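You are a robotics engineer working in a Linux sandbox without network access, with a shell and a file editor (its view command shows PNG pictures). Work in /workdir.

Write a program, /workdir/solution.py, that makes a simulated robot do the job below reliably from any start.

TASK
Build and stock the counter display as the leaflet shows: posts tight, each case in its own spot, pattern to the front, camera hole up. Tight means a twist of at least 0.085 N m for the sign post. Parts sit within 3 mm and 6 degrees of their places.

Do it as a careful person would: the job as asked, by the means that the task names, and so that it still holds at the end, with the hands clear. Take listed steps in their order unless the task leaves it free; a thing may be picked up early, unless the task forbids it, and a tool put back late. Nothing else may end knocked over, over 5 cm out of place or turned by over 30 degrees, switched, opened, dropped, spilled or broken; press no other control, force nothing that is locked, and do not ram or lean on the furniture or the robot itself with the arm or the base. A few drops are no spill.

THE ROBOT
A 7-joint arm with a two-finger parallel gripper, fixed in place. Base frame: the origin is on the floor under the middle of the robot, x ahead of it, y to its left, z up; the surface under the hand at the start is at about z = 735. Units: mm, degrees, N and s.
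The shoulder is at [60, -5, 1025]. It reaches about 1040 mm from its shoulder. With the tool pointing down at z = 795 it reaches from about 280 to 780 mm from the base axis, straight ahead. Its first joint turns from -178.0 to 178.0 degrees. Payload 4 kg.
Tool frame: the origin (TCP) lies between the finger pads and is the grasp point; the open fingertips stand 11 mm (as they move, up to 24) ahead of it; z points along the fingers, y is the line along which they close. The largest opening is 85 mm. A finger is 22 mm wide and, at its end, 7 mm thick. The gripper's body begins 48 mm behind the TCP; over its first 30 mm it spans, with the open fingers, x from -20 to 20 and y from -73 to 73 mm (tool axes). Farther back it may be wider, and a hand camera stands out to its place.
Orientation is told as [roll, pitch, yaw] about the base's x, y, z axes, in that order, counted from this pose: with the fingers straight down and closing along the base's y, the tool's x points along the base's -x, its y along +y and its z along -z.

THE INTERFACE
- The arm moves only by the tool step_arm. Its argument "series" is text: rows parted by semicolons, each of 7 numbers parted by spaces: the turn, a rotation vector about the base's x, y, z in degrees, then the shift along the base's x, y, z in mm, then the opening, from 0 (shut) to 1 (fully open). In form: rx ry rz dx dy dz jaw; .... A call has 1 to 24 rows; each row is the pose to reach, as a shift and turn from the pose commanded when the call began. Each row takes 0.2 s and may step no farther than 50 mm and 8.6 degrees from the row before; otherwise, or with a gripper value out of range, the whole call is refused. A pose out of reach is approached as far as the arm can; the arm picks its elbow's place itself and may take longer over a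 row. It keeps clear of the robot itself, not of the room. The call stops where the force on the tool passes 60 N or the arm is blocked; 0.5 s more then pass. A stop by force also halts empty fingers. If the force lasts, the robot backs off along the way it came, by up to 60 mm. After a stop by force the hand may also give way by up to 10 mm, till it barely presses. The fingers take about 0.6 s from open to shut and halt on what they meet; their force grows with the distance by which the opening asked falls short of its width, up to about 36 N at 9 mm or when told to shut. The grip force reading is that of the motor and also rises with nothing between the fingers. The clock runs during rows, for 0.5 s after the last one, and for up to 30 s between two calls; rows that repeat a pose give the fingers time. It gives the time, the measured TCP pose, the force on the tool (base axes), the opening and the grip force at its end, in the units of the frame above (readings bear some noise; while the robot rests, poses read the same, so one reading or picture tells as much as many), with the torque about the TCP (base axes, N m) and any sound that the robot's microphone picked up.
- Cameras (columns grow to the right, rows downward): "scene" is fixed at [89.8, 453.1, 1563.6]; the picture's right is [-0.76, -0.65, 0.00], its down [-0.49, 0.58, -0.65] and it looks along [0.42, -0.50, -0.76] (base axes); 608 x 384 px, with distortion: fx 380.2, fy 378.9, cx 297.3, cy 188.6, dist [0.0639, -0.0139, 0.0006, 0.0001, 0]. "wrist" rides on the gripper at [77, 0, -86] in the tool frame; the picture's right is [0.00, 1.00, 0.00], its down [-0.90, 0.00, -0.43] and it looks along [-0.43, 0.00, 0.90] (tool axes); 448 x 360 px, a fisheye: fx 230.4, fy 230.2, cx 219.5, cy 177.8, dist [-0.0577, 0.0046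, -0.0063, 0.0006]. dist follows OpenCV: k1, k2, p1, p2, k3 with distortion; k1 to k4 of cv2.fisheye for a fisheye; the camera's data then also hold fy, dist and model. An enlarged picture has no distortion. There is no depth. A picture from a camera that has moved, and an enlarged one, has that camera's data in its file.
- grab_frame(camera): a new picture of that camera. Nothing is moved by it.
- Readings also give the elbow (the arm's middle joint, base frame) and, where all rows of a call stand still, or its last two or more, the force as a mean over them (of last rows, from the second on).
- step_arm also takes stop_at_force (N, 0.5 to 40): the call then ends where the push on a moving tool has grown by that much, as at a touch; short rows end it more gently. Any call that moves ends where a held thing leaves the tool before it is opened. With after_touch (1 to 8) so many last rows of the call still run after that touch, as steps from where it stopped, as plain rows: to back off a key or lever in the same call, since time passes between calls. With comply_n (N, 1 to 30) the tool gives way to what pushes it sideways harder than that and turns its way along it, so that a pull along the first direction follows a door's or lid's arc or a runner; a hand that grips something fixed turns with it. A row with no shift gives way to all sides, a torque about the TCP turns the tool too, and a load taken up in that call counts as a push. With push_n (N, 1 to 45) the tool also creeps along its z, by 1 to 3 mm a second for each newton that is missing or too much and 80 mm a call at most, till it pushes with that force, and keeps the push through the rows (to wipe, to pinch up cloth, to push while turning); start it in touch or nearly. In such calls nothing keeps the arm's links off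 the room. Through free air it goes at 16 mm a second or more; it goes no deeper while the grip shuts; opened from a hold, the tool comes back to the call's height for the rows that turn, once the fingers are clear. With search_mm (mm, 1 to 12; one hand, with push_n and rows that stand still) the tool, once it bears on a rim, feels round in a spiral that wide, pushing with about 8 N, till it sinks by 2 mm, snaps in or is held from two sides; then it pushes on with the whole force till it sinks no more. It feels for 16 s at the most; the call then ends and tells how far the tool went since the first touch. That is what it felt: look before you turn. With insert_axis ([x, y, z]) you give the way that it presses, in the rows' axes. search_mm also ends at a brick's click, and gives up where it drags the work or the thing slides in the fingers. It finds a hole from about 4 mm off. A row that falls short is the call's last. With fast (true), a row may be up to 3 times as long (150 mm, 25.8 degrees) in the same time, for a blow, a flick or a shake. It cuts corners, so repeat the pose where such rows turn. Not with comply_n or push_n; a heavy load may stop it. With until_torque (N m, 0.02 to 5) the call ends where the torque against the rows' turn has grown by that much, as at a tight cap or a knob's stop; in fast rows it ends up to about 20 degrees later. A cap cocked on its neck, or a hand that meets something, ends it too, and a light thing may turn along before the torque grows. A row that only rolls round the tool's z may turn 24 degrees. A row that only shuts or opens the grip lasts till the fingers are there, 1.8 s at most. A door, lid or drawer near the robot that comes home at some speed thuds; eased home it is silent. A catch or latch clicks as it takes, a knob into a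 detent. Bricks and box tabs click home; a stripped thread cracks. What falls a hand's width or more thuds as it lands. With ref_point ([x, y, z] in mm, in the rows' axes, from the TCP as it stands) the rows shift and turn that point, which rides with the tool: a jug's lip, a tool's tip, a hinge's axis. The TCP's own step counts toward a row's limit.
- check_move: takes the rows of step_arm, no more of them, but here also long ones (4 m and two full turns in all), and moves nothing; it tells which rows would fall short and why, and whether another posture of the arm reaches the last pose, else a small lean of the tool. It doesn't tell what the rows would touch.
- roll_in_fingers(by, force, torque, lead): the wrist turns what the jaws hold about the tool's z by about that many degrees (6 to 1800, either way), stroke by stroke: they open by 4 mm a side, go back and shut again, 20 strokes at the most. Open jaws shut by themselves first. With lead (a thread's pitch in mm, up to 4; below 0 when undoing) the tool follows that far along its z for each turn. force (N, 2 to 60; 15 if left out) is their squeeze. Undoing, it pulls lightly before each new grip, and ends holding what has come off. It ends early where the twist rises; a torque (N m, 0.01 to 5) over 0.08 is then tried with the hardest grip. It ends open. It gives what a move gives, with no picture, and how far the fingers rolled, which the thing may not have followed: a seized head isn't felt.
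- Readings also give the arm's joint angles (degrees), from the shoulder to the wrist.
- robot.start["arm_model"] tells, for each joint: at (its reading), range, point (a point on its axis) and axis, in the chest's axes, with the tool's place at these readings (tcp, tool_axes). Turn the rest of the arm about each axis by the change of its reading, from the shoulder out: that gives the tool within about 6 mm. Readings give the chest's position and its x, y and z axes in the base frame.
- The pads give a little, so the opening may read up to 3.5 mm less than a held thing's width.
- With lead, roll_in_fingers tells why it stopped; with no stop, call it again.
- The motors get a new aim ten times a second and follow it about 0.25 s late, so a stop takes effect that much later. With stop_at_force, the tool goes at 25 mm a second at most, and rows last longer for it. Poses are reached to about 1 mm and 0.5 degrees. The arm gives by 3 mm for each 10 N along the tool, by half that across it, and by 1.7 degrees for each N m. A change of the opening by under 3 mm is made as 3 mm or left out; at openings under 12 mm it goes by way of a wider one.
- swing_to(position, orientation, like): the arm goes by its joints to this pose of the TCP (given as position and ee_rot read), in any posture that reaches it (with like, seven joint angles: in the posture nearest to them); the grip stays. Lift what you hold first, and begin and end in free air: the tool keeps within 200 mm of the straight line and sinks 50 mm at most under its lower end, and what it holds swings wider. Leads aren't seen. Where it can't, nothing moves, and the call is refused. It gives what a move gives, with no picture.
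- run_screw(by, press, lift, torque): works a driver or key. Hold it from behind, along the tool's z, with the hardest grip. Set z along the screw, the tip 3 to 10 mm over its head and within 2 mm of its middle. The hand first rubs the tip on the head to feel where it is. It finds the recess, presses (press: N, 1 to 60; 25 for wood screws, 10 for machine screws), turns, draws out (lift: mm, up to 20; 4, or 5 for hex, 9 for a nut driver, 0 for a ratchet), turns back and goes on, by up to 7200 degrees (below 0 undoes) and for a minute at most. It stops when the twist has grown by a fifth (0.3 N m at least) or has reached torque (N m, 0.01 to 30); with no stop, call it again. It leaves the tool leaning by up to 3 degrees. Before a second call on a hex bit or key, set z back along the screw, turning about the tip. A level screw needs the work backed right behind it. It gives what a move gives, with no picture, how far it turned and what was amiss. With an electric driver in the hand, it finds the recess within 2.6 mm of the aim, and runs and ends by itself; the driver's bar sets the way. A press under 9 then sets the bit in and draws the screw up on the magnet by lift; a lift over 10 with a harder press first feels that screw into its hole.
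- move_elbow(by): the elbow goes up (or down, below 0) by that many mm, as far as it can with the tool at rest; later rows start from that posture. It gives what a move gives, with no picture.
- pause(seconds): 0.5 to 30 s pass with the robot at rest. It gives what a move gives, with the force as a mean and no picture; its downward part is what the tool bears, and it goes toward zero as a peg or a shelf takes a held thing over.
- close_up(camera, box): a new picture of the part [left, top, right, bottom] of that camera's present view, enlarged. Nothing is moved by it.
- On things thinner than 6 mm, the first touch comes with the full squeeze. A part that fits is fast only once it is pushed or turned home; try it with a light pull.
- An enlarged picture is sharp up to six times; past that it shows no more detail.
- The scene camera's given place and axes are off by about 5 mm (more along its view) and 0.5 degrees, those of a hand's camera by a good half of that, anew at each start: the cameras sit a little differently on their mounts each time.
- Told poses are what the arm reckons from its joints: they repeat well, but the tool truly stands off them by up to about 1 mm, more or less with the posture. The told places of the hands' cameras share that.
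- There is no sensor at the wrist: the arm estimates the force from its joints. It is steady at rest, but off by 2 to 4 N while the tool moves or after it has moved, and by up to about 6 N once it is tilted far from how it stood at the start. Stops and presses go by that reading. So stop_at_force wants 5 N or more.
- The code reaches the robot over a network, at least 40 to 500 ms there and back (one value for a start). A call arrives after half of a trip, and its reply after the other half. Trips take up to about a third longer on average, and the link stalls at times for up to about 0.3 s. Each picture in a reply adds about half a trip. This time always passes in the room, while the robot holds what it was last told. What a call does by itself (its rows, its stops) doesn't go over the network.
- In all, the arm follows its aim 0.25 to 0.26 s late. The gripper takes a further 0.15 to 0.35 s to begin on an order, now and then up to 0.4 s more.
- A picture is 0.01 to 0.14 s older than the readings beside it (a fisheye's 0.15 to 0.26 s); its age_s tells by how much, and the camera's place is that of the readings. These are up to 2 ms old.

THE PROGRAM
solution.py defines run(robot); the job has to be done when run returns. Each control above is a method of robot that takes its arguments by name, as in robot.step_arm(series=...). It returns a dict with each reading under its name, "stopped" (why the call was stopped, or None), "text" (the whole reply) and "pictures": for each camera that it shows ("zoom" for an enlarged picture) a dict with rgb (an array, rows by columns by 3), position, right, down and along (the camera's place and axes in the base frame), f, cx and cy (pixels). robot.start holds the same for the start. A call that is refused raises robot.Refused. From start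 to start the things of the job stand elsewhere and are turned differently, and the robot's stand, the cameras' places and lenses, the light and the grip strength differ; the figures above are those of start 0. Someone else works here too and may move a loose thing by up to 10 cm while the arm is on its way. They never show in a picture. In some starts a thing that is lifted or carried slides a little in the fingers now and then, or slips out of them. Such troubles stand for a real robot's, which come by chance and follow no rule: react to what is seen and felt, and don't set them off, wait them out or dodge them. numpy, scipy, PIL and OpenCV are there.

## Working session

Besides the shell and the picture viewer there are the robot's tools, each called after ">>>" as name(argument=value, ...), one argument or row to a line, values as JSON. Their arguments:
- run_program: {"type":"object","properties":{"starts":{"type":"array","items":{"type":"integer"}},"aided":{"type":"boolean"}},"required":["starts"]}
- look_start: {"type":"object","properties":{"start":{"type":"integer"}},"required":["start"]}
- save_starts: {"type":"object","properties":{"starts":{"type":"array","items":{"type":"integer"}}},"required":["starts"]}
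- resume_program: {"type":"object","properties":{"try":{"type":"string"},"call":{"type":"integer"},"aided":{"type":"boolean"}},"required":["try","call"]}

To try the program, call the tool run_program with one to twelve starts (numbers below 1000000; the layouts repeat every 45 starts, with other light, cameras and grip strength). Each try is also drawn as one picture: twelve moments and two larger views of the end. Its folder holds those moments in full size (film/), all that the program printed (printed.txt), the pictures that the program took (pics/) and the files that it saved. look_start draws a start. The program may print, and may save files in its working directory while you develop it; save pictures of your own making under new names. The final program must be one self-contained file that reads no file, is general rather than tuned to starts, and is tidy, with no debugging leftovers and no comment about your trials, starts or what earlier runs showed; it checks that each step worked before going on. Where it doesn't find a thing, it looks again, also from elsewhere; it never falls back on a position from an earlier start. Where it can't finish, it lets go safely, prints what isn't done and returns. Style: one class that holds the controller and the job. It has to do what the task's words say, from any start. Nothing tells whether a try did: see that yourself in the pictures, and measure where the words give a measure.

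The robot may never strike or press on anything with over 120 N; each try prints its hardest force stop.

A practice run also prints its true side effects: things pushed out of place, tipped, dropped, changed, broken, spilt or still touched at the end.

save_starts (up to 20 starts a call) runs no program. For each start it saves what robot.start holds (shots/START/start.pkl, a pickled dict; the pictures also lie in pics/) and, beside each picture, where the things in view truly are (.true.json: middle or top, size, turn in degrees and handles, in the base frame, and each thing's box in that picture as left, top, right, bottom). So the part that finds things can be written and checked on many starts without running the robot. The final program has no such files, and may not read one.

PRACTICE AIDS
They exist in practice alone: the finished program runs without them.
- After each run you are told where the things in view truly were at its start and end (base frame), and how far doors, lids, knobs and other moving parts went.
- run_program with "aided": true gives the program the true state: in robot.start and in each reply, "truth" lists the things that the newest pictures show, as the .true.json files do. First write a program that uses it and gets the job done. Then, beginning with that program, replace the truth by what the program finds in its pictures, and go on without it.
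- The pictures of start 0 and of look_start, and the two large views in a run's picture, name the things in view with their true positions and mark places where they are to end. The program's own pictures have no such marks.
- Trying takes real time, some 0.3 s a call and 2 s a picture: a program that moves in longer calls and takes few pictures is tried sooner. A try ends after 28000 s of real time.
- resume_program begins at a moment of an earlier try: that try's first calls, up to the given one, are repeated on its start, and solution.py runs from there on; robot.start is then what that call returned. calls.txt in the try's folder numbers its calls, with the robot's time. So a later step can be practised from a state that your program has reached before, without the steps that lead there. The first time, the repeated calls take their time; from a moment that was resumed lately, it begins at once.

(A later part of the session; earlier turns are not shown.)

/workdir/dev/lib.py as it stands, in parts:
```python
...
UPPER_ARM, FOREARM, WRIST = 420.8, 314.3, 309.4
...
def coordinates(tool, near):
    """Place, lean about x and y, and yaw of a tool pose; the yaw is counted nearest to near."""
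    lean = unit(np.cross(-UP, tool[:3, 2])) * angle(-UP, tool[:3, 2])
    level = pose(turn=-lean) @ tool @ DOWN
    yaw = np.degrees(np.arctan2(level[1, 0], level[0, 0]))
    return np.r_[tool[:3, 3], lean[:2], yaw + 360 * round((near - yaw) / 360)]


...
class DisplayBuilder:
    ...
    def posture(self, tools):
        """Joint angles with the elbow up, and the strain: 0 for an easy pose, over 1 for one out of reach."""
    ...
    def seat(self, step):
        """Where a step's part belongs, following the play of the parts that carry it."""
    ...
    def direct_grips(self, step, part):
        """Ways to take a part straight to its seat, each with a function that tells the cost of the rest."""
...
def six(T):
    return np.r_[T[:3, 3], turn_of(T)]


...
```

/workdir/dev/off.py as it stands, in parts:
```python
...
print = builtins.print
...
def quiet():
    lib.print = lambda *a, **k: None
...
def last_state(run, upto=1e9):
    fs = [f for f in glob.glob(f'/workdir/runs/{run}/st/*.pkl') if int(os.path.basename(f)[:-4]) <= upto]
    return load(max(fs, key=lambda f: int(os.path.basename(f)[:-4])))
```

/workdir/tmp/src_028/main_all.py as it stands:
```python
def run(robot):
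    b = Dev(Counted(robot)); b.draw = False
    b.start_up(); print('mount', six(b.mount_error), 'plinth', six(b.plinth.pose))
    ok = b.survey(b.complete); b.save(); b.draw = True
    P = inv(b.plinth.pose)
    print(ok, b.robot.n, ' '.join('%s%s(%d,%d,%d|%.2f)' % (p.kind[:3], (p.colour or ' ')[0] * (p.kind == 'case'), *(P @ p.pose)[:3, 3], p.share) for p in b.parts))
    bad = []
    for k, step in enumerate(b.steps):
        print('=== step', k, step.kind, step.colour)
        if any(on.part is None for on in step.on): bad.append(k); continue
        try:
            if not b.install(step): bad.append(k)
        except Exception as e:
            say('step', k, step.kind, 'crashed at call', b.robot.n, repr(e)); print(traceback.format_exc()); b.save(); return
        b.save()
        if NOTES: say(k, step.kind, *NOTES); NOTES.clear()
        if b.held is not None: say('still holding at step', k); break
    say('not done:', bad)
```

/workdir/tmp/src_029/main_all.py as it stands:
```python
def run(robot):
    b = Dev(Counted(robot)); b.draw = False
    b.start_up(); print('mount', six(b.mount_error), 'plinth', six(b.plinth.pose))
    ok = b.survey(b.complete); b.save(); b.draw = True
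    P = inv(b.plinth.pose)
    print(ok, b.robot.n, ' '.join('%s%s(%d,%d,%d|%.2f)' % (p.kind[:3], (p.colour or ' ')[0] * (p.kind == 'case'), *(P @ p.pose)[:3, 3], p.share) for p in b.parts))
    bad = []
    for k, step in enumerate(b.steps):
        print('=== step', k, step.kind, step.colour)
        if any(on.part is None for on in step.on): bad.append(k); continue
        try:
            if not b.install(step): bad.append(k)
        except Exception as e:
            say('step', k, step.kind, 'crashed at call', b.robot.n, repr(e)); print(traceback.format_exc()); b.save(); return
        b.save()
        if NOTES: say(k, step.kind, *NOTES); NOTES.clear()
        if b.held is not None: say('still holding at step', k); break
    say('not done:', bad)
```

```bash
cd /workdir; cat dev/src/harness.py | head -120; cat dev/src/main_res.py dev/src/main_all.py dev/src/main_drop.py; cat dev/off.py
```

```text
# ================================================================ development harness
import os, pickle, time, json, traceback
np.set_printoptions(precision=2, suppress=True, linewidth=200)


class Counted:
    def __init__(self, robot, n=0):
        self._r, self.n, self.start, self.Refused = robot, n, robot.start, robot.Refused
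        self.truth = robot.start.get('truth')

    def __getattr__(self, name):
        def call(**k):
            self.n += 1
            try: r = getattr(self._r, name)(**k)
            except self.Refused as e:
                self.n -= 1; print('   refused', name, e, {a: b for a, b in k.items() if a != 'series'}); raise
            with open('moves.txt', 'a') as f: say(self.n, name, r.get('clock'), r.get('position'), r.get('ee_rot'), r.get('contact_force'), r.get('grip_width'), r.get('joint angles'), (k.get('series') or '').split(';')[-1], len((k.get('series') or '').split(';')), file=f)
            if name == 'roll_in_fingers': print('   [%d] rolled' % self.n, r.get('fingers rolled'), r.get('grip_force'))
            if r.get('truth'): self.truth = r['truth']
            if r.get('stopped'): print('   [%d] %s stopped: %s' % (self.n, name, r['stopped']), r.get('position'), r.get('contact_force'))
            if 'left the' in (r.get('stopped') or ''): NOTES.append('[%d] LEFT' % self.n)
            if 'sound' in r.get('text', ''): print('   [%d]' % self.n, [l for l in r['text'].split('\n') if 'sound' in l])
            return r
        return call


def six(T):
    return np.r_[T[:3, 3], turn_of(T)]


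def overlay(self, view, members, change, name):
    im = cv2.resize(np.clip(view.image, 0, 255).astype(np.uint8)[:, :, ::-1], None, fx=2, fy=2, interpolation=cv2.INTER_CUBIC)
    P, T, _, _ = self.outline(view, members, change)
    if len(P) > 3:
        off, _, trust, gates = nearest_edges(view, P, T, 0.5, None)
        for u, ok in zip(project(view, P), (trust > 0) & (np.abs(off) < 0.8 * gates)):
            cv2.circle(im, tuple(int(round(((a + .5) * 2 - .5) * 16)) for a in u), 14, (0, 255, 0) if ok else (0, 0, 255), -1, cv2.LINE_AA, 4)
    os.makedirs('ov', exist_ok=True)
    cv2.imwrite('ov/' + name + '.jpg', im)


class Dev(DisplayBuilder):
    draw = True
    nfit = 0

    def fit(self, views, members, spread, about=None, search=True):
        f = members[0].pose if about is None else about
        change, share = super().fit(views, members, spread, about, search)
        if about is not None and spread[0] > 1 and (members[0] is self.held or spread[0] > 1.5): return change, share
        self.nfit += 1
        n = getattr(self.robot, 'n', 0)
        print('   [%d] fit#%d %s%s %.2f d=%s -> %s' % (n, self.nfit, members[0].kind, '+' * (len(members) > 1), share, six(inv(f) @ change @ f), six(change @ members[0].pose)))
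        if self.draw:
            os.makedirs('fits', exist_ok=True)
            index = lambda q: next((i for i, p in enumerate(self.parts) if p is q), None)
            strip = lambda p: dict(kind=p.kind, colour=p.colour, pose=p.pose.copy())
            pickle.dump(dict(parts=[strip(p) for p in self.parts if not any(p is m for m in members)], members=[strip(m) for m in members], keep_out=self.keep_out, cast=self.cast, spread=spread, frame=f, search=search, change=change, share=share, held=members[0] is self.held,
                             views=[{a: b for a, b in v.__dict__.items() if a not in ('image', 'maps')} for v in views]), open('fits/%03d_%d_%s.pkl' % (n, self.nfit, members[0].kind), 'wb'))
            for k, v in enumerate(views): overlay(self, v, members, change, '%03d_%d_%s%d' % (n, self.nfit, members[0].kind, k))
        return change, share

    def as_view(self, picture):
        v = super().as_view(picture); v.call = getattr(self.robot, 'n', 0)
        return v

    def look_at_hand(self, step, earlier=()):
        before = self.grip
        views = super().look_at_hand(step, earlier)
        d = six(self.grip @ inv(before)); d[:3] = (inv(before) @ np.r_[0, 0, 0, 1] - inv(self.grip) @ np.r_[0, 0, 0, 1])[:3]
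        if norm(d[:3]) > 3 or norm(d[3:]) > 3: note(self, 'slid %s' % d.round(1))
        return views

    def take(self, part, plan):
        print('  take', part.kind, part.colour, 'hold', coordinates(plan.hold, 0), 'cost %.1f' % plan.cost, 'parks' * plan.parks, 'tool', coordinates(plan.tool, 0), 'j', self.posture(plan.tool))
        if plan.parks or plan.cost > 80: note(self, 'cost %d' % plan.cost + ' parks' * plan.parks)
        super().take(part, plan)
        print('  taken width', self.reading['grip_width'], 'force', self.reading['contact_force'], self.reading['joint angles'])

    def line_up(self, step):
        p, views = super().line_up(step)
        print('  lined up', step.kind, 'end', six(p.end), 'grip', coordinates(inv(self.grip), 0), self.reading['joint angles'])
        return p, views

    def inspect(self, step):
        try: super().inspect(step)
        finally: print('  inspected', step.kind, six(inv(self.seat(step)) @ step.part.pose), 'on plinth', six(inv(self.plinth.pose) @ step.part.pose))

    def sink(self, goal, pace, force):
        left = super().sink(goal, pace, force)
        if left > 3 + 5.5 * (self.held is not None and self.held.kind == 'post'): note(self, 'caught %.0f' % left)
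        print('  sank, left %.1f' % left, 'F', self.reading['contact_force'])
        return left

    def insert(self, goal, depth):
        n = self.robot.n; ok = super().insert(goal, depth)
        if self.robot.n > n + 1: note(self, 'search>%.0f' % (self.tool - goal)[2, 3] + 'ok' * bool(ok))
        return ok

    def let_go(self):
        print('  let go at', six(inv(self.plinth.pose) @ self.tool @ self.grip), 'F', self.reading['contact_force'])
        super().let_go()

    drops = {}
    sends = 0

    def send(self, shifts, turns, **options):
        self.sends = self.sends + 1 if self.held is not None else 0
        k = next((k for k, s in enumerate(self.steps) if s.part is self.held), None) if self.held is not None else None
        if k in self.drops and self.sends == self.drops[k][0]:
            cut = max(1, int(len(shifts) * self.drops.pop(k)[1]))
            wide = min(85, self.width + 14) / 85
            rows = [(*turn, *shift, self.opening / 85 if i < cut - 2 else wide) for i, (shift, turn) in enumerate(zip(shifts[:cut + 1], turns[:cut + 1]))]
            rows = rows[:16] + [(*rows[:16][-1][:6], wide)] * 7
            self.robot.step_arm(series=';'.join(' '.join(f'{v:.3f}' for v in row) for row in rows[:24]))
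            note(self, 'DROP')
            return super().send(np.zeros((4, 3)), np.zeros((4, 3)))
        return super().send(shifts, turns, **options)



def run(robot):
    b = Dev.restore(Counted(robot, AT), '/workdir/runs/%s/st/%d.pkl' % (RUN, AT))
    b.reading = robot.start
    b.steps = b.steps[:UPTO]
    try: DisplayBuilder.work(b)
    except Exception as e:
        say('crashed at call', b.robot.n, repr(e)); print(traceback.format_exc())
    b.save()
    say('not done:', [k for k, s in enumerate(b.steps) if not s.done or s.part.lost], 'calls', b.robot.n)


RUN, AT, UPTO = '049_start60', 1033, 20


def run(robot):
    b = Dev(Counted(robot)); b.draw = False
    b.steps = b.steps[:LAST]
    try: b.build()
    except Exception as e:
        say('crashed at call', b.robot.n, repr(e)); print(traceback.format_exc())
    b.save()
    say('not done:', [k for k, s in enumerate(b.steps) if not s.done or s.part.lost], 'calls', b.robot.n)


def run(robot):
    b = Dev(Counted(robot)); b.draw = False
    b.steps = b.steps[:LAST]
    try: b.build()
    except Exception as e:
        say('crashed at call', b.robot.n, repr(e)); print(traceback.format_exc())
    b.save()
    say('not done:', [k for k, s in enumerate(b.steps) if not s.done or s.part.lost], 'calls', b.robot.n)


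LAST = 11
GROUPS = [(2, 3), (5, 6), (7,), (8,), (9,), (10,)]
SENDS = (1, 6)
import sys, json, glob, pickle, os
sys.path.insert(0, '/workdir/dev')
import lib
from lib import *
import builtins
print = builtins.print
lib.print = builtins.print
class NoRobot:
    n = 0
def load(path):
    b = Dev.restore(NoRobot(), path); b.draw = False
    return b
def pic(path):
    d = json.load(open(path.replace('.png', '.json')))
    d['rgb'] = cv2.imread(path)[:, :, ::-1]
    return d
def view_of(b, path, width=85.0, wide=None):
    d = pic(path)
    v = b.as_view(d)
    if wide: tool = b.as_view(pic(wide)).told @ inv(b.mount)
    else: tool = v.told @ inv(b.mount)
    v.tool = tool
    v.hand = moved(tool, hand_boxes(width))
    return v
def draw(b, v, members, change=np.eye(4), scale=2):
    im = cv2.resize(np.clip(v.image, 0, 255).astype(np.uint8)[:, :, ::-1], None, fx=scale, fy=scale, interpolation=cv2.INTER_CUBIC)
    P, T, _, _ = b.outline(v, members, change)
    if len(P) < 3: return im
    off, _, trust, gates = nearest_edges(v, P, T, 0.5, None)
    for u, ok in zip(project(v, P), (trust > 0) & (np.abs(off) < 0.8 * gates)):
        cv2.circle(im, tuple(int(round(((a + .5) * scale - .5) * 16)) for a in u), 14, (0, 255, 0) if ok else (0, 0, 255), -1, cv2.LINE_AA, 4)
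    return im
def pic_of(run, call):
    d = '/workdir/runs/' + run
    looks = [int(l.split()[0]) for l in open(d + '/calls.txt') if 'close_up' in l or 'grab_frame' in l]
    files = sorted((f for f in glob.glob(d + '/pics/*.png') if not os.path.basename(f).startswith('000')), key=lambda f: int(os.path.basename(f).split('_')[0]))
    return files[looks.index(call)]
def quiet():
    lib.print = lambda *a, **k: None
def load_fit(path):
    """-> builder, views, members, record"""
    d = pickle.load(open(path, 'rb')); run = path.split('/')[-3]
    b = DisplayBuilder.__new__(DisplayBuilder); b.keep_out = d['keep_out']
    members = [b.new_part(p['kind'], p['colour'], p['pose']) for p in d['members']]
    b.parts = [b.new_part(p['kind'], p['colour'], p['pose']) for p in d['parts']] + members
    views = []
    for v in d['views']:
        v = SimpleNamespace(**v, maps={})
        v.image = cv2.GaussianBlur(np.asarray(cv2.imread(pic_of(run, v.call))[:, :, ::-1], np.float32) / d.get('cast', np.float32(1)), (0, 0), 0.7); views.append(v)
    return b, views, members, d
def last_state(run, upto=1e9):
    fs = [f for f in glob.glob(f'/workdir/runs/{run}/st/*.pkl') if int(os.path.basename(f)[:-4]) <= upto]
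    return load(max(fs, key=lambda f: int(os.path.basename(f)[:-4])))
```

```bash
cd /workdir; sed -n 120,200p dev/src/harness.py; for r in runs/02[5-9]_* runs/03[0-9]_* runs/04[0-9]_* runs/05[0-9]_*; do if [ -f $r/log.txt ]; then s=$(grep -h ": the part slipped out" $r/log.txt | sed 's/: the part slipped out//' | tr '\n' ' ' | cut -c1-100); [ -n "$s" ] && echo "$(basename $r) [$s]"; fi; done | tr '\n' ';'
```

```text
    def find_lost(self, part):
        self.save()
        super().find_lost(part)
        note(self, 'found %s up %s' % ((inv(self.plinth.pose) @ part.pose)[:3, 3].round(), part.pose[2, :3].round(2)))

    def command(self, name, **arguments):
        if name == 'swing_to' and self.plinth is not None: note(self, 'swing %s' % self.reading['joint angles'][1:5])
        return super().command(name, **arguments)

    def drive(self, way):
        ok = super().drive(way)
        if not ok: note(self, 'SHORT %s' % self.reading['joint angles'])
        return ok

    def find_ends(self, post):
        self.save()
        return super().find_ends(post)

    def attempt(self, step, action, stake=1):
        k = next(k for k, s in enumerate(self.steps) if s is step)
        print('=== step', k, step.kind, step.colour, action.__name__)
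        super().attempt(step, action, stake)
        if action.__name__ == 'install': self.save()
        if NOTES:
            SAID.append(1)
            if len(SAID) < 14: say(k, step.kind, *NOTES[:7])
            NOTES.clear()

    def work(self):
        self.save(); self.draw = True
        P = inv(self.plinth.pose)
        print('mount', six(self.mount_error), 'plinth', six(self.plinth.pose))
        print(self.complete(), self.robot.n, ' '.join('%s%s(%d,%d,%d|%.2f)' % (p.kind[:3], (p.colour or ' ')[0] * (p.kind == 'case'), *(P @ p.pose)[:3, 3], p.share) for p in self.parts))
        if not self.complete(): say('survey incomplete')
        rng = np.random.default_rng(int(abs(self.plinth.pose[0, 3]) * 1000))
        self.drops = {int(rng.choice(ks)): (int(rng.integers(*SENDS)), rng.uniform(0.3, 0.9)) for ks in GROUPS}
        super().work()

    def save(self):
        d = {k: v for k, v in self.__dict__.items() if k != 'robot'}
        d['reading'] = {k: v for k, v in d['reading'].items() if k != 'pictures'}
        os.makedirs('st', exist_ok=True)
        pickle.dump(d, open('st/%d.pkl' % self.robot.n, 'wb'))
        print('== saved at call', self.robot.n, 'clock', self.reading['clock'], 'real %.0f' % (time.time() - T0), flush=True)

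    @classmethod
    def restore(cls, robot, path):
        self = cls.__new__(cls)
        self.__dict__.update(pickle.load(open(path, 'rb')))
        self.robot = robot
        for p in self.parts: p.shape = SHAPES[p.kind]
        self.cast = getattr(self, 'cast', np.ones(3, np.float32))
        for p in self.parts: p.lost = getattr(p, 'lost', False); p.parked = getattr(p, 'parked', False)
        return self


NOTES, GROUPS, SENDS, LAST, SAID = [], [], (2, 4), 99, []


def note(b, text):
    NOTES.append('[%d] %s' % (b.robot.n, text)); print('  NOTE', text)


T0 = time.time()
import builtins
say = builtins.print


def print(*a, **k):
    with open('log.txt', 'a') as f: say(*a, file=f)
    if len(a) == 1 and isinstance(a[0], str) and a[0].split(':')[0] in HANDLING: NOTES.append(a[0][:70])
030_start1 [riser ];030_start10 [riser shelf ];030_start12 [riser riser riser ];030_start6 [riser shelf ];031_start1 [riser riser shelf holder ];031_start10 [riser shelf ];031_start12 [riser shelf ];031_start6 [riser shelf holder ];032_start13 [holder riser ];032_start2 [holder holder holder ];032_start4 [holder ];033_start1 [holder ];033_start10 [holder ];033_start13 [holder ];033_start14 [card ];034_start13 [holder ];036_start0 [post ];036_start1 [post ];036_start7 [post ];037_start2 [post ];037_start4 [post ];037_start8 [post ];038_start0 [riser holder holder holder holder holder holder ];038_start16 [riser holder holder holder holder holder ];038_start17 [riser riser holder holder holder holder holder ];038_start18 [riser holder holder holder holder holder holder ];038_start2 [holder holder holder holder holder holder ];038_start8 [holder holder holder holder holder ];040_start53 [riser ];040_start63 [riser holder card ];045_start46 [riser card ];045_start63 [holder ];046_start46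 [holder ];046_start50 [holder ];049_start46 [riser ];049_start49 [post ];049_start56 [shelf ];049_start60 [holder ];051_start94 [riser ];051_start95 [holder holder ];051_start96 [case ];051_start97 [shelf sign ];
```

```bash
cd /workdir/dev; ./mk.sh main_all.py; cp -r src src_bak14; tail -12 /workdir/solution.py
```

```text
    with open('log.txt', 'a') as f: say(*a, file=f)
    if len(a) == 1 and isinstance(a[0], str) and a[0].split(':')[0] in HANDLING: NOTES.append(a[0][:70])


def run(robot):
    b = Dev(Counted(robot)); b.draw = False
    b.steps = b.steps[:LAST]
    try: b.build()
    except Exception as e:
        say('crashed at call', b.robot.n, repr(e)); print(traceback.format_exc())
    b.save()
    say('not done:', [k for k, s in enumerate(b.steps) if not s.done or s.part.lost], 'calls', b.robot.n)
```

>>> run_program(
  starts=[20,21,22,23,24,25,26,27,28,29],
)

```text
start 20: the program ran to its end; ended at 2121 s after 932 calls; force stops 0; side effects: none; picture: runs/052_start20/film.png
truly, at the start (base frame, mm): display plinth middle [425.0, -45.0, 756.0], turned -90.0 degrees; white riser middle [287.0, -415.0, 774.0], turned -105.0 degrees; white riser middle [247.0, -292.0, 774.0], turned 167.0 degrees; display shelf middle [270.0, -45.0, 749.0], turned -90.0 degrees; header sign middle [435.0, -400.0, 782.0], turned 0.0 degrees; yellow price card middle [360.0, -285.0, 770.0], turned -90.0 degrees; red offer card middle [410.0, -285.0, 770.0], turned -90.0 degrees; purple case holder middle [255.0, 195.0, 754.0], turned -90.0 degrees; teal wave phone case middle [403.0, 330.0, 822.0], turned -90.0 degrees; purple case holder middle [305.0, 195.0, 754.0], turned -90.0 degrees; orange dotted phone case middle [253.0, 330.0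, 822.0], turned -90.0 degrees; purple case holder middle [355.0, 195.0, 754.0], turned -90.0 degrees; yellow star phone case middle [453.0, 330.0, 822.0], turned -90.0 degrees; purple case holder middle [405.0, 195.0, 754.0], turned -90.0 degrees; white heart phone case middle [303.0, 330.0, 822.0], turned -90.0 degrees; purple case holder middle [592.0, -64.0, 748.0], turned 96.0 degrees
truly, at the end (base frame, mm): display plinth middle [427.0, -44.0, 756.0], turned -89.0 degrees; white riser middle [453.0, 106.0, 792.0], turned -89.0 degrees; display shelf middle [456.0, -44.0, 827.0], turned 91.0 degrees; header sign middle [499.0, -43.0, 1019.0], turned 91.0 degrees; yellow price card middle [359.0, 31.0, 772.0], turned -90.0 degrees; red offer card middle [359.0, -121.0, 772.0], turned -89.0 degrees; purple case holder middle [399.0, -145.0, 772.0], turned -90.0 degrees; teal wave phone case middle [454.0, 56.0, 912.0], turned -89.0 degrees; purple case holder middle [397.0, -44.0, 772.0], turned -89.0 degrees; orange dotted phone case middle [456.0, -44.0, 912.0], turned -89.0 degrees; purple case holder middle [396.0, 56.0, 772.0], turned 91.0 degrees; yellow star phone case middle [457.0, -144.0, 912.0], turned -90.0 degrees; purple case holder middle [457.0, -145.0, 842.0], turned -90.0 degrees; white heart phone case middle [396.0, 56.0, 842.0], turned -89.0 degrees; purple case holder middle [456.0, -44.0, 842.0], turned 91.0 degrees; blue flower phone case middle [397.0, -44.0, 842.0], turned -89.0 degrees
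4 shelf [214] caught 5 [238] caught 6 [262] caught 9 [273] caught 5 [285] caught 7 [296] caught 8 [307] caught 8
6 holder holder: the fingers did not close on the part
14 case [695] caught 9 [696] search>-1ok
16 case [765] caught 4 [766] search>-1ok
18 card [854] search>-0ok
19 card [882] slid [-0.   1.  -5.  -0.2 -0.   0. ] [891] search>-0ok
not done: [] calls 932

start 21: the program ran to its end; ended at 2002 s after 861 calls; force stops 0; side effects: none; picture: runs/052_start21/film.png
truly, at the start (base frame, mm): display plinth middle [475.0, 5.0, 756.0], turned -90.0 degrees; white riser middle [306.0, -236.0, 774.0], turned -119.0 degrees; white riser middle [270.0, -294.0, 774.0], turned -175.0 degrees; display shelf middle [320.0, 5.0, 749.0], turned -90.0 degrees; header sign middle [485.0, -350.0, 782.0], turned 0.0 degrees; yellow price card middle [410.0, -235.0, 770.0], turned -90.0 degrees; red offer card middle [460.0, -235.0, 770.0], turned -90.0 degrees; purple case holder middle [291.0, 237.0, 754.0], turned -88.0 degrees; teal wave phone case middle [453.0, 380.0, 822.0], turned -90.0 degrees; purple case holder middle [355.0, 245.0, 754.0], turned -90.0 degrees; orange dotted phone case middle [303.0, 380.0, 822.0], turned -90.0 degrees; purple case holder middle [405.0, 245.0, 754.0], turned -90.0 degrees; yellow star phone case middle [503.0, 380.0, 822.0], turned -90.0 degrees; purple case holder middle [455.0, 245.0, 754.0], turned -90.0 degrees; white heart phone case middle [353.0, 380.0, 822.0], turned -90.0 degrees; purple case holder middle [566.0, 207.0, 754.0], turned -161.0 degrees
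truly, at the end (base frame, mm): display plinth middle [476.0, 5.0, 756.0], turned -89.0 degrees; white riser middle [503.0, 156.0, 792.0], turned 91.0 degrees; display shelf middle [505.0, 6.0, 827.0], turned 91.0 degrees; header sign middle [548.0, 6.0, 1019.0], turned 91.0 degrees; yellow price card middle [407.0, 80.0, 772.0], turned -89.0 degrees; red offer card middle [409.0, -71.0, 772.0], turned -89.0 degrees; purple case holder middle [505.0, 5.0, 842.0], turned 91.0 degrees; teal wave phone case middle [503.0, 106.0, 912.0], turned -89.0 degrees; purple case holder middle [506.0, -95.0, 842.0], turned -89.0 degrees; orange dotted phone case middle [504.0, 5.0, 912.0], turned -89.0 degrees; purple case holder middle [446.0, 5.0, 772.0], turned 90.0 degrees; yellow star phone case middle [506.0, -95.0, 912.0], turned -89.0 degrees; purple case holder middle [446.0, 105.0, 772.0], turned -89.0 degrees; white heart phone case middle [446.0, 105.0, 842.0], turned -89.0 degrees; purple case holder middle [503.0, 106.0, 842.0], turned -89.0 degrees; blue flower phone case middle [446.0, 6.0, 842.0], turned -90.0 degrees
1 post post: the part slid down
1 post [85] caught 16
8 holder [338] LEFT holder: the part slipped out
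8 holder [347] found [-242.  -21.  -22.] up [-0.07  0.05  1.  ]
9 holder [420] slid [-0.1  0.5 -3.2  0.  -0.   0.1]
18 card [772] slid [ 0.1  0.7 -4.5 -0.  -0.   0. ] [779] search>-0ok
19 card [813] search>-0ok
not done: [] calls 861

start 22: the program ran to its end; ended at 1812 s after 821 calls; force stops 0; side effects: none; picture: runs/052_start22/film.png
truly, at the start (base frame, mm): display plinth middle [330.0, 418.0, 756.0], turned -45.0 degrees; white riser middle [518.0, 57.0, 774.0], turned 70.0 degrees; white riser middle [476.0, 94.0, 774.0], turned 141.0 degrees; display shelf middle [220.0, 265.0, 749.0], turned 138.0 degrees; header sign middle [589.0, 176.0, 782.0], turned 45.0 degrees; yellow price card middle [455.0, 203.0, 770.0], turned -45.0 degrees; red offer card middle [490.0, 239.0, 770.0], turned -45.0 degrees; purple case holder middle [40.0, 466.0, 754.0], turned -45.0 degrees; teal wave phone case middle [48.0, 666.0, 822.0], turned -45.0 degrees; purple case holder middle [75.0, 502.0, 754.0], turned -45.0 degrees; orange dotted phone case middle [-58.0, 560.0, 822.0], turned -45.0 degrees; purple case holder middle [110.0, 537.0, 754.0], turned -45.0 degrees; yellow star phone case middle [83.0, 702.0, 822.0], turned -45.0 degrees; purple case holder middle [145.0, 573.0, 754.0], turned -45.0 degrees; white heart phone case middle [-23.0, 595.0, 822.0], turned -45.0 degrees; purple case holder middle [436.0, 656.0, 748.0], turned -91.0 degrees
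truly, at the end (base frame, mm): display plinth middle [331.0, 420.0, 756.0], turned -45.0 degrees; white riser middle [243.0, 545.0, 792.0], turned -45.0 degrees; display shelf middle [350.0, 439.0, 827.0], turned -45.0 degrees; header sign middle [381.0, 471.0, 1019.0], turned 136.0 degrees; yellow price card middle [229.0, 423.0, 772.0], turned -45.0 degrees; red offer card middle [336.0, 319.0, 772.0], turned -45.0 degrees; purple case holder middle [381.0, 328.0, 772.0], turned 135.0 degrees; teal wave phone case middle [279.0, 510.0, 912.0], turned -44.0 degrees; purple case holder middle [310.0, 398.0, 772.0], turned 135.0 degrees; orange dotted phone case middle [350.0, 438.0, 912.0], turned -45.0 degrees; purple case holder middle [239.0, 468.0, 772.0], turned -44.0 degrees; yellow star phone case middle [422.0, 369.0, 912.0], turned -45.0 degrees; purple case holder middle [422.0, 368.0, 842.0], turned -45.0 degrees; white heart phone case middle [239.0, 468.0, 842.0], turned -44.0 degrees; purple case holder middle [279.0, 510.0, 842.0], turned 135.0 degrees; blue flower phone case middle [310.0, 398.0, 842.0], turned -45.0 degrees
12 case [457] slid [ 2.5 -0.1 -3.   0.   1.  -0.2]
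13 case [497] caught 12
18 card [729] search>0ok
19 card [772] search>-0ok
not done: [] calls 821

start 23: the program ran to its end; ended at 1860 s after 812 calls; force stops 0; side effects: none; picture: runs/052_start23/film.png
truly, at the start (base frame, mm): display plinth middle [403.0, 339.0, 756.0], turned -45.0 degrees; white riser middle [437.0, 58.0, 774.0], turned 156.0 degrees; white riser middle [514.0, -23.0, 774.0], turned -158.0 degrees; display shelf middle [293.0, 230.0, 749.0], turned -45.0 degrees; header sign middle [661.0, 95.0, 782.0], turned 45.0 degrees; yellow price card middle [527.0, 124.0, 770.0], turned -45.0 degrees; red offer card middle [562.0, 159.0, 770.0], turned -45.0 degrees; purple case holder middle [113.0, 389.0, 754.0], turned -45.0 degrees; teal wave phone case middle [122.0, 589.0, 822.0], turned -45.0 degrees; purple case holder middle [148.0, 424.0, 754.0], turned -45.0 degrees; orange dotted phone case middle [16.0, 483.0, 822.0], turned -45.0 degrees; purple case holder middle [184.0, 460.0, 754.0], turned -45.0 degrees; yellow star phone case middle [158.0, 624.0, 822.0], turned -45.0 degrees; purple case holder middle [219.0, 495.0, 754.0], turned -45.0 degrees; white heart phone case middle [51.0, 518.0, 822.0], turned -45.0 degrees; purple case holder middle [384.0, 635.0, 748.0], turned 113.0 degrees
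truly, at the end (base frame, mm): display plinth middle [409.0, 344.0, 756.0], turned -45.0 degrees; white riser middle [323.0, 470.0, 792.0], turned -45.0 degrees; display shelf middle [429.0, 363.0, 827.0], turned 135.0 degrees; header sign middle [460.0, 394.0, 1019.0], turned 135.0 degrees; yellow price card middle [308.0, 349.0, 772.0], turned -45.0 degrees; red offer card middle [413.0, 243.0, 772.0], turned -45.0 degrees; purple case holder middle [499.0, 292.0, 842.0], turned -46.0 degrees; teal wave phone case middle [358.0, 434.0, 912.0], turned -45.0 degrees; purple case holder middle [318.0, 394.0, 772.0], turned -45.0 degrees; orange dotted phone case middle [429.0, 362.0, 912.0], turned -46.0 degrees; purple case holder middle [457.0, 251.0, 772.0], turned 134.0 degrees; yellow star phone case middle [499.0, 292.0, 912.0], turned -45.0 degrees; purple case holder middle [387.0, 323.0, 772.0], turned 134.0 degrees; white heart phone case middle [318.0, 394.0, 842.0], turned -45.0 degrees; purple case holder middle [429.0, 362.0, 842.0], turned -46.0 degrees; blue flower phone case middle [387.0, 323.0, 842.0], turned -46.0 degrees
1 post post: the part slid down
1 post [86] caught 19
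18 card [730] search>0ok
19 card [763] search>0ok
not done: [] calls 812

start 24: the program ran to its end; ended at 1820 s after 854 calls; force stops 0; side effects: none; picture: runs/052_start24/film.png
truly, at the start (base frame, mm): display plinth middle [504.0, 316.0, 756.0], turned -44.0 degrees; white riser middle [549.0, -18.0, 774.0], turned 45.0 degrees; white riser middle [604.0, -52.0, 774.0], turned -94.0 degrees; display shelf middle [396.0, 205.0, 749.0], turned -44.0 degrees; header sign middle [765.0, 74.0, 782.0], turned 46.0 degrees; yellow price card middle [630.0, 101.0, 770.0], turned -44.0 degrees; red offer card middle [665.0, 137.0, 770.0], turned -44.0 degrees; purple case holder middle [214.0, 363.0, 754.0], turned -44.0 degrees; teal wave phone case middle [221.0, 563.0, 822.0], turned -44.0 degrees; purple case holder middle [249.0, 398.0, 754.0], turned -44.0 degrees; orange dotted phone case middle [116.0, 456.0, 822.0], turned -44.0 degrees; purple case holder middle [284.0, 434.0, 754.0], turned -44.0 degrees; yellow star phone case middle [256.0, 598.0, 822.0], turned -44.0 degrees; purple case holder middle [319.0, 470.0, 754.0], turned -44.0 degrees; white heart phone case middle [151.0, 491.0, 822.0], turned -44.0 degrees; purple case holder middle [577.0, 442.0, 752.0], turned 99.0 degrees
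truly, at the end (base frame, mm): display plinth middle [505.0, 317.0, 756.0], turned -44.0 degrees; white riser middle [417.0, 442.0, 792.0], turned 136.0 degrees; white riser middle [632.0, 233.0, 792.0], turned -44.0 degrees; display shelf middle [524.0, 337.0, 827.0], turned 136.0 degrees; header sign middle [554.0, 369.0, 1019.0], turned 136.0 degrees; yellow price card middle [404.0, 320.0, 772.0], turned -44.0 degrees; red offer card middle [510.0, 215.0, 772.0], turned -44.0 degrees; purple case holder middle [524.0, 337.0, 842.0], turned 137.0 degrees; teal wave phone case middle [453.0, 407.0, 912.0], turned -44.0 degrees; purple case holder middle [596.0, 268.0, 842.0], turned -44.0 degrees; orange dotted phone case middle [525.0, 337.0, 912.0], turned -43.0 degrees; purple case holder middle [555.0, 226.0, 772.0], turned 135.0 degrees; yellow star phone case middle [597.0, 268.0, 912.0], turned -44.0 degrees; purple case holder middle [484.0, 295.0, 772.0], turned 135.0 degrees; white heart phone case middle [412.0, 365.0, 842.0], turned -44.0 degrees; purple case holder middle [453.0, 407.0, 842.0], turned -44.0 degrees
8 holder holder: the part was not seen from close by
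8 holder [327] found [-228.   90.  -18.] up [0. 0. 1.]
12 case [524] caught 14 [525] search>-1ok
13 case [561] caught 11
18 card [765] search>-0ok
19 card [802] search>0ok
not done: [] calls 854

start 25: the program ran to its end; ended at 1958 s after 872 calls; force stops 0; side effects: none; picture: runs/052_start25/film.png
truly, at the start (base frame, mm): display plinth middle [475.0, 5.0, 756.0], turned -90.0 degrees; white riser middle [303.0, -239.0, 774.0], turned -47.0 degrees; white riser middle [336.0, -304.0, 774.0], turned 15.0 degrees; display shelf middle [320.0, 5.0, 749.0], turned -90.0 degrees; header sign middle [485.0, -350.0, 782.0], turned 0.0 degrees; yellow price card middle [410.0, -235.0, 770.0], turned -90.0 degrees; red offer card middle [460.0, -235.0, 770.0], turned -90.0 degrees; purple case holder middle [305.0, 245.0, 754.0], turned -90.0 degrees; teal wave phone case middle [453.0, 380.0, 822.0], turned -90.0 degrees; purple case holder middle [355.0, 245.0, 754.0], turned -90.0 degrees; orange dotted phone case middle [303.0, 380.0, 822.0], turned -90.0 degrees; purple case holder middle [405.0, 245.0, 754.0], turned -90.0 degrees; yellow star phone case middle [503.0, 380.0, 822.0], turned -90.0 degrees; purple case holder middle [455.0, 245.0, 754.0], turned -90.0 degrees; white heart phone case middle [353.0, 380.0, 822.0], turned -90.0 degrees; purple case holder middle [505.0, 245.0, 754.0], turned -90.0 degrees
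truly, at the end (base frame, mm): display plinth middle [477.0, 5.0, 756.0], turned -89.0 degrees; white riser middle [503.0, 156.0, 792.0], turned 91.0 degrees; display shelf middle [505.0, 6.0, 827.0], turned 91.0 degrees; header sign middle [548.0, 7.0, 1019.0], turned 91.0 degrees; yellow price card middle [408.0, 80.0, 772.0], turned -89.0 degrees; red offer card middle [408.0, -70.0, 772.0], turned -89.0 degrees; purple case holder middle [447.0, -95.0, 772.0], turned 91.0 degrees; teal wave phone case middle [504.0, 106.0, 912.0], turned -89.0 degrees; purple case holder middle [447.0, 5.0, 772.0], turned -89.0 degrees; orange dotted phone case middle [504.0, 6.0, 912.0], turned -89.0 degrees; purple case holder middle [505.0, 6.0, 842.0], turned 91.0 degrees; yellow star phone case middle [507.0, -94.0, 912.0], turned -89.0 degrees; purple case holder middle [506.0, -95.0, 842.0], turned -89.0 degrees; white heart phone case middle [446.0, 104.0, 842.0], turned -89.0 degrees; purple case holder middle [446.0, 105.0, 772.0], turned -89.0 degrees; blue flower phone case middle [446.0, 5.0, 842.0], turned -89.0 degrees
9 holder holder: the fingers did not close on the part
13 case [536] caught 11 [537] search>-5ok
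15 case [616] caught 16 [617] search>0ok
16 case [651] caught 3
17 case [703] caught 19
18 card [757] search>1 [764] slid [ 0.2 -1.5  0.4 -0.1 -4.6  0.2] [767] caught 4 [768] search>4 [784] search>0ok
19 card [818] search>0ok
not done: [] calls 872

start 26: the program ran to its end; ended at 1725 s after 786 calls; force stops 0; side effects: none; picture: runs/052_start26/film.png
truly, at the start (base frame, mm): display plinth middle [474.0, 269.0, 756.0], turned -45.0 degrees; white riser middle [484.0, 0.0, 774.0], turned -34.0 degrees; white riser middle [521.0, -62.0, 774.0], turned 169.0 degrees; display shelf middle [371.0, 173.0, 749.0], turned -45.0 degrees; header sign middle [732.0, 25.0, 782.0], turned 45.0 degrees; yellow price card middle [598.0, 53.0, 770.0], turned -45.0 degrees; red offer card middle [633.0, 88.0, 770.0], turned -45.0 degrees; purple case holder middle [184.0, 318.0, 754.0], turned -45.0 degrees; teal wave phone case middle [193.0, 518.0, 822.0], turned -45.0 degrees; purple case holder middle [219.0, 354.0, 754.0], turned -45.0 degrees; orange dotted phone case middle [87.0, 412.0, 822.0], turned -45.0 degrees; purple case holder middle [255.0, 389.0, 754.0], turned -45.0 degrees; yellow star phone case middle [228.0, 553.0, 822.0], turned -45.0 degrees; purple case holder middle [290.0, 424.0, 754.0], turned -45.0 degrees; white heart phone case middle [122.0, 447.0, 822.0], turned -45.0 degrees; purple case holder middle [325.0, 460.0, 754.0], turned -45.0 degrees
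truly, at the end (base frame, mm): display plinth middle [478.0, 276.0, 756.0], turned -43.0 degrees; white riser middle [389.0, 400.0, 792.0], turned 137.0 degrees; white riser middle [607.0, 193.0, 792.0], turned -44.0 degrees; display shelf middle [498.0, 296.0, 827.0], turned 137.0 degrees; header sign middle [527.0, 327.0, 1019.0], turned 137.0 degrees; yellow price card middle [377.0, 278.0, 772.0], turned -43.0 degrees; red offer card middle [486.0, 175.0, 772.0], turned -44.0 degrees; purple case holder middle [571.0, 228.0, 842.0], turned -43.0 degrees; teal wave phone case middle [426.0, 365.0, 912.0], turned -44.0 degrees; purple case holder middle [498.0, 296.0, 842.0], turned 137.0 degrees; orange dotted phone case middle [499.0, 296.0, 912.0], turned -43.0 degrees; purple case holder middle [386.0, 323.0, 772.0], turned -43.0 degrees; yellow star phone case middle [572.0, 228.0, 912.0], turned -43.0 degrees; purple case holder middle [458.0, 254.0, 772.0], turned -43.0 degrees; white heart phone case middle [386.0, 323.0, 842.0], turned -43.0 degrees; purple case holder middle [530.0, 185.0, 772.0], turned -43.0 degrees
18 card [714] search>1ok
19 card [749] search>-0ok
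not done: [] calls 786

start 27: the program ran to its end; ended at 2818 s after 1125 calls; force stops 0; side effects: none; picture: runs/052_start27/film.png
truly, at the start (base frame, mm): display plinth middle [509.0, 375.0, 756.0], turned -45.0 degrees; white riser middle [540.0, 83.0, 774.0], turned 77.0 degrees; white riser middle [623.0, 60.0, 774.0], turned 86.0 degrees; display shelf middle [400.0, 265.0, 749.0], turned -45.0 degrees; header sign middle [767.0, 131.0, 782.0], turned 45.0 degrees; yellow price card middle [633.0, 159.0, 770.0], turned -45.0 degrees; red offer card middle [668.0, 194.0, 770.0], turned -45.0 degrees; purple case holder middle [197.0, 412.0, 754.0], turned 167.0 degrees; teal wave phone case middle [228.0, 624.0, 822.0], turned -45.0 degrees; purple case holder middle [255.0, 460.0, 754.0], turned -45.0 degrees; orange dotted phone case middle [122.0, 518.0, 822.0], turned -45.0 degrees; purple case holder middle [290.0, 495.0, 754.0], turned -45.0 degrees; yellow star phone case middle [264.0, 660.0, 822.0], turned -45.0 degrees; purple case holder middle [325.0, 530.0, 754.0], turned -45.0 degrees; white heart phone case middle [158.0, 553.0, 822.0], turned -45.0 degrees; purple case holder middle [361.0, 566.0, 754.0], turned -45.0 degrees
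truly, at the end (base frame, mm): display plinth middle [511.0, 376.0, 756.0], turned -44.0 degrees; white riser middle [423.0, 501.0, 792.0], turned -44.0 degrees; display shelf middle [530.0, 396.0, 827.0], turned 136.0 degrees; header sign middle [767.0, 131.0, 782.0], turned 45.0 degrees; yellow price card middle [408.0, 379.0, 772.0], turned -44.0 degrees; red offer card middle [517.0, 274.0, 772.0], turned -44.0 degrees; purple case holder middle [530.0, 396.0, 842.0], turned -45.0 degrees; teal wave phone case middle [458.0, 466.0, 912.0], turned -44.0 degrees; purple case holder middle [602.0, 326.0, 842.0], turned -44.0 degrees; orange dotted phone case middle [530.0, 396.0, 912.0], turned -45.0 degrees; purple case holder middle [489.0, 355.0, 772.0], turned 135.0 degrees; yellow star phone case middle [602.0, 326.0, 912.0], turned -44.0 degrees; purple case holder middle [418.0, 424.0, 772.0], turned 136.0 degrees; white heart phone case middle [418.0, 424.0, 842.0], turned -44.0 degrees; purple case holder middle [561.0, 285.0, 772.0], turned 136.0 degrees; blue flower phone case middle [489.0, 355.0, 842.0], turned -45.0 degrees
0 post post: the part slid down
0 post [47] caught 9
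2 riser [122] swing [64.1, 100.9, 1.9, -100.6] [146] slid [ 0.2 -0.7 -4.9  0.1  0.  -0.1]
8 holder [360] LEFT holder: the part slipped out
8 holder [369] found [-251.  -35.   -5.] up [ 0.01  1.   -0.07]
8 holder [389] cost 301 parks [408] caught 14 [417] cost 273 parks [435] caught 13 [446] cost 162 parks [465] caught 14
11 sign sign: the part cannot be gripped where it lies
11 sign [584] found [355.   5.  -2.] up [-0.  0.  1.]
11 sign sign: the part cannot be gripped where it lies
11 sign [618] found [355.   2.  -2.] up [-0.  0.  1.]
11 sign sign: the part cannot be gripped where it lies
11 sign [652] found [355.   3.  -2.] up [-0.  0.  1.]
11 sign sign: the part cannot be gripped where it lies
not done: [11] calls 1125

start 28: the program ran to its end; ended at 1840 s after 839 calls; force stops 0; side effects: none; picture: runs/052_start28/film.png
truly, at the start (base frame, mm): display plinth middle [403.0, 339.0, 756.0], turned -45.0 degrees; white riser middle [532.0, 34.0, 774.0], turned 40.0 degrees; white riser middle [418.0, 37.0, 774.0], turned 22.0 degrees; display shelf middle [293.0, 230.0, 749.0], turned -45.0 degrees; header sign middle [661.0, 95.0, 782.0], turned 45.0 degrees; yellow price card middle [527.0, 124.0, 770.0], turned -45.0 degrees; red offer card middle [562.0, 159.0, 770.0], turned -45.0 degrees; purple case holder middle [113.0, 389.0, 754.0], turned -45.0 degrees; teal wave phone case middle [122.0, 589.0, 822.0], turned -45.0 degrees; purple case holder middle [148.0, 424.0, 754.0], turned -45.0 degrees; orange dotted phone case middle [16.0, 483.0, 822.0], turned -45.0 degrees; purple case holder middle [184.0, 460.0, 754.0], turned -45.0 degrees; yellow star phone case middle [158.0, 624.0, 822.0], turned -45.0 degrees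; purple case holder middle [219.0, 495.0, 754.0], turned -45.0 degrees; white heart phone case middle [51.0, 518.0, 822.0], turned -45.0 degrees; purple case holder middle [492.0, 531.0, 748.0], turned -30.0 degrees
truly, at the end (base frame, mm): display plinth middle [403.0, 340.0, 756.0], turned -45.0 degrees; white riser middle [530.0, 255.0, 792.0], turned 135.0 degrees; white riser middle [317.0, 466.0, 792.0], turned 135.0 degrees; display shelf middle [423.0, 361.0, 827.0], turned 135.0 degrees; header sign middle [454.0, 390.0, 1019.0], turned 135.0 degrees; yellow price card middle [302.0, 345.0, 772.0], turned -45.0 degrees; red offer card middle [408.0, 238.0, 772.0], turned -45.0 degrees; purple case holder middle [382.0, 319.0, 772.0], turned 135.0 degrees; teal wave phone case middle [352.0, 430.0, 912.0], turned -45.0 degrees; purple case holder middle [312.0, 389.0, 772.0], turned -44.0 degrees; orange dotted phone case middle [424.0, 359.0, 912.0], turned -45.0 degrees; purple case holder middle [494.0, 290.0, 842.0], turned -45.0 degrees; yellow star phone case middle [494.0, 291.0, 912.0], turned -45.0 degrees; purple case holder middle [423.0, 360.0, 842.0], turned -45.0 degrees; white heart phone case middle [312.0, 389.0, 842.0], turned -44.0 degrees; purple case holder middle [453.0, 249.0, 772.0], turned 135.0 degrees
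6 holder holder: the fingers did not close on the part
10 holder [396] cost 180 parks [414] caught 15
12 case [518] caught 14 [519] search>-2ok
18 card [760] search>0ok
19 card [798] search>0ok
not done: [] calls 839

start 29: the program ran to its end; ended at 1897 s after 816 calls; force stops 0; side effects: none; picture: runs/052_start29/film.png
truly, at the start (base frame, mm): display plinth middle [475.0, 5.0, 756.0], turned -90.0 degrees; white riser middle [358.0, -200.0, 774.0], turned 165.0 degrees; white riser middle [280.0, -205.0, 774.0], turned -160.0 degrees; display shelf middle [320.0, 5.0, 749.0], turned -90.0 degrees; header sign middle [485.0, -350.0, 782.0], turned 0.0 degrees; yellow price card middle [410.0, -235.0, 770.0], turned -90.0 degrees; red offer card middle [460.0, -235.0, 770.0], turned -90.0 degrees; purple case holder middle [305.0, 245.0, 754.0], turned -90.0 degrees; teal wave phone case middle [453.0, 380.0, 822.0], turned -90.0 degrees; purple case holder middle [355.0, 245.0, 754.0], turned -90.0 degrees; orange dotted phone case middle [303.0, 380.0, 822.0], turned -90.0 degrees; purple case holder middle [405.0, 245.0, 754.0], turned -90.0 degrees; yellow star phone case middle [503.0, 380.0, 822.0], turned -90.0 degrees; purple case holder middle [455.0, 245.0, 754.0], turned -90.0 degrees; white heart phone case middle [353.0, 380.0, 822.0], turned -90.0 degrees; purple case holder middle [528.0, 230.0, 754.0], turned -59.0 degrees
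truly, at the end (base frame, mm): display plinth middle [476.0, 6.0, 756.0], turned -90.0 degrees; white riser middle [503.0, 156.0, 792.0], turned -90.0 degrees; display shelf middle [504.0, 5.0, 827.0], turned 90.0 degrees; header sign middle [548.0, 6.0, 1019.0], turned 90.0 degrees; yellow price card middle [407.0, 81.0, 772.0], turned -90.0 degrees; red offer card middle [408.0, -70.0, 772.0], turned -90.0 degrees; purple case holder middle [447.0, -95.0, 772.0], turned 90.0 degrees; teal wave phone case middle [504.0, 105.0, 912.0], turned -89.0 degrees; purple case holder middle [446.0, 6.0, 772.0], turned -90.0 degrees; orange dotted phone case middle [504.0, 5.0, 912.0], turned -90.0 degrees; purple case holder middle [445.0, 105.0, 772.0], turned 91.0 degrees; yellow star phone case middle [505.0, -95.0, 912.0], turned -90.0 degrees; purple case holder middle [505.0, -95.0, 842.0], turned -90.0 degrees; white heart phone case middle [445.0, 105.0, 842.0], turned -89.0 degrees; purple case holder middle [504.0, 5.0, 842.0], turned 90.0 degrees; blue flower phone case middle [446.0, 6.0, 842.0], turned -90.0 degrees
1 post [86] slid [  3.1  -0.1 -29.2  -0.4  -1.    0. ]
2 riser [129] slid [-0.1  0.1 -3.9 -0.1 -0.   0.1] [137] caught 3
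14 case [567] slid [0.9 0.  0.6 0.6 3.  1.2]
18 card [743] search>-0ok
19 card [779] search>-0ok
not done: [] calls 816
```

```bash
cd /workdir/dev; cat t37.py; cat > t50.py <<'E'
from off import *
quiet()
b = last_state('052_start27', 570)
step = b.steps[11]; part = [p for p in b.parts if p.kind == 'sign'][0]
print('shoulder', b.shoulder, 'sign', six(part.pose), 'seat', six(b.seat(step)))
for plan in sorted(b.direct_grips(step, part), key=lambda p: p.cost):
    cost, end = plan.rest()
    t = b.seat(step) @ end.end @ plan.hold
    print('%.0f + %.0f' % (plan.cost, cost), coordinates(plan.hold, 0), 'pick', b.posture(plan.tool), 'place', b.posture(t), 'reach', norm(t[:3,3] - WRIST * t[:3,2] - b.shoulder))
E
python t50.py
```

```text
from off import *
quiet()
for a in sys.argv[1:]:
    run,call=a.split(':'); b=last_state(run,int(call)); b.misses=[]
    step=next(s for s in b.steps if not s.done); part=step.part; part.lost=False; part.carrier=None; b.settle(part)
    p=b.best_grip(step,part)
    print(a,part.kind,(inv(b.plinth.pose)@part.pose)[:3,3].round(),(inv(b.plinth.pose)@part.pose)[:3,2].round(2),'cost %.0f'%p.cost,p.parks,p.hold[:3,3].round(),p.hold[:3,2].round(2))
    if p.parks:
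        part.pose=p.end@inv(p.hold); part.parked=1; print('  parked',(inv(b.plinth.pose)@part.pose)[:3,3].round(),part.pose[2,:3].round(2)); p=b.best_grip(step,part); print('  then %.0f'%p.cost,p.parks,p.hold[:3,3].round(),p.hold[:3,2].round(2))
shoulder [  59.9    0.  1024.7] sign [ 767.59  131.22  755.39    0.      0.   -134.97] seat [559.91 426.18 992.55   0.     0.   -44.24]
2 + 576 [ 3.4  0.  53.7  0.   8.  -0. ] pick (array([ 8.29, 64.72,  0.  , 41.7 ,  0.  , 67.23, 38.48]), np.float64(0.0)) place (array([ 36.44,  63.65,   0.  ,   0.  ,   0.  , 117.37,  95.29]), np.float64(1.4205406604497821)) reach 739.7751384925939
3 + 576 [  3.4   0.   53.7   0.    8.  180. ] pick (array([   8.29,   64.72,    0.  ,   41.7 ,    0.  ,   67.23, -141.52]), np.float64(0.0)) place (array([ 36.44,  63.65,   0.  ,   0.  ,   0.  , 117.37, -84.71]), np.float64(1.420540660449778)) reach 739.7751384925938
3 + 588 [ 6.73 -0.   54.5  -0.   16.   -0.  ] pick (array([ 5.87, 59.17,  0.  , 55.89,  0.  , 53.08, 45.69]), np.float64(0.0)) place (array([ 32.6 ,  64.52,   0.  ,   0.  ,   0.  , 118.05,  95.13]), np.float64(1.5780380733051353)) reach 744.1850660525438
4 + 588 [  6.73  -0.    54.5    0.    16.   180.  ] pick (array([   5.87,   59.17,    0.  ,   55.89,    0.  ,   53.08, -134.31]), np.float64(0.0)) place (array([ 32.6 ,  64.52,   0.  ,   0.  ,   0.  , 118.05, -84.87]), np.float64(1.5780380733051353)) reach 744.1850660525438
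524 + 564 [ 0.    0.   52.41 -0.   -0.   -0.  ] pick (array([10.5 , 74.75,  0.  , 18.57,  0.  , 86.68, 34.53]), np.float64(0.9167312693584952)) place (array([ 40.44,  63.33,   0.  ,   0.  ,   0.  , 116.67,  95.31]), np.float64(1.2674854331343397)) reach 735.246561452255
525 + 564 [  0.     0.    52.41  -0.    -0.   180.  ] pick (array([  10.5 ,   74.75,    0.  ,   18.57,    0.  ,   86.68, -145.47]), np.float64(0.9167312693584952)) place (array([ 40.44,  63.33,   0.  ,   0.  ,   0.  , 116.67, -84.69]), np.float64(1.2674854331343397)) reach 735.246561452255
621 + 557 [-3.4  0.  53.7 -0.  -8.  -0. ] pick (array([ 12.49,  83.17,   0.  ,   0.  ,   0.  , 103.54,  33.32]), np.float64(2.2818984723495697)) place (array([ 44.5 ,  58.87,   0.  ,  10.48,   0.  , 110.26,  94.25]), np.float64(1.1462324717303431)) reach 732.0945092084496
622 + 557 [ -3.4   0.   53.7  -0.   -8.  180. ] pick (array([  12.49,   83.17,    0.  ,    0.  ,    0.  ,  103.54, -146.68]), np.float64(2.2818984723495697)) place (array([ 44.5 ,  58.87,   0.  ,  10.48,   0.  , 110.26, -85.75]), np.float64(1.1462324717303431)) reach 732.0945092084496
787 + 549 [ -6.73  -0.    54.5   -0.   -16.     0.  ] pick (array([ 14.26,  84.08,   0.  ,   0.  ,   0.  , 109.55,  32.69]), np.float64(3.6259335432509823)) place (array([ 48.48,  57.56,   0.  ,  14.95,   0.  , 107.54,  92.36]), np.float64(1.035241006579079)) reach 728.9867481842142
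788 + 549 [ -6.73  -0.    54.5   -0.   -16.   180.  ] pick (array([  14.26,   84.08,    0.  ,    0.  ,    0.  ,  109.55, -147.31]), np.float64(3.6259335432509823)) place (array([ 48.48,  57.56,   0.  ,  14.95,   0.  , 107.54, -87.64]), np.float64(1.035241006579079)) reach 728.9867481842142
```

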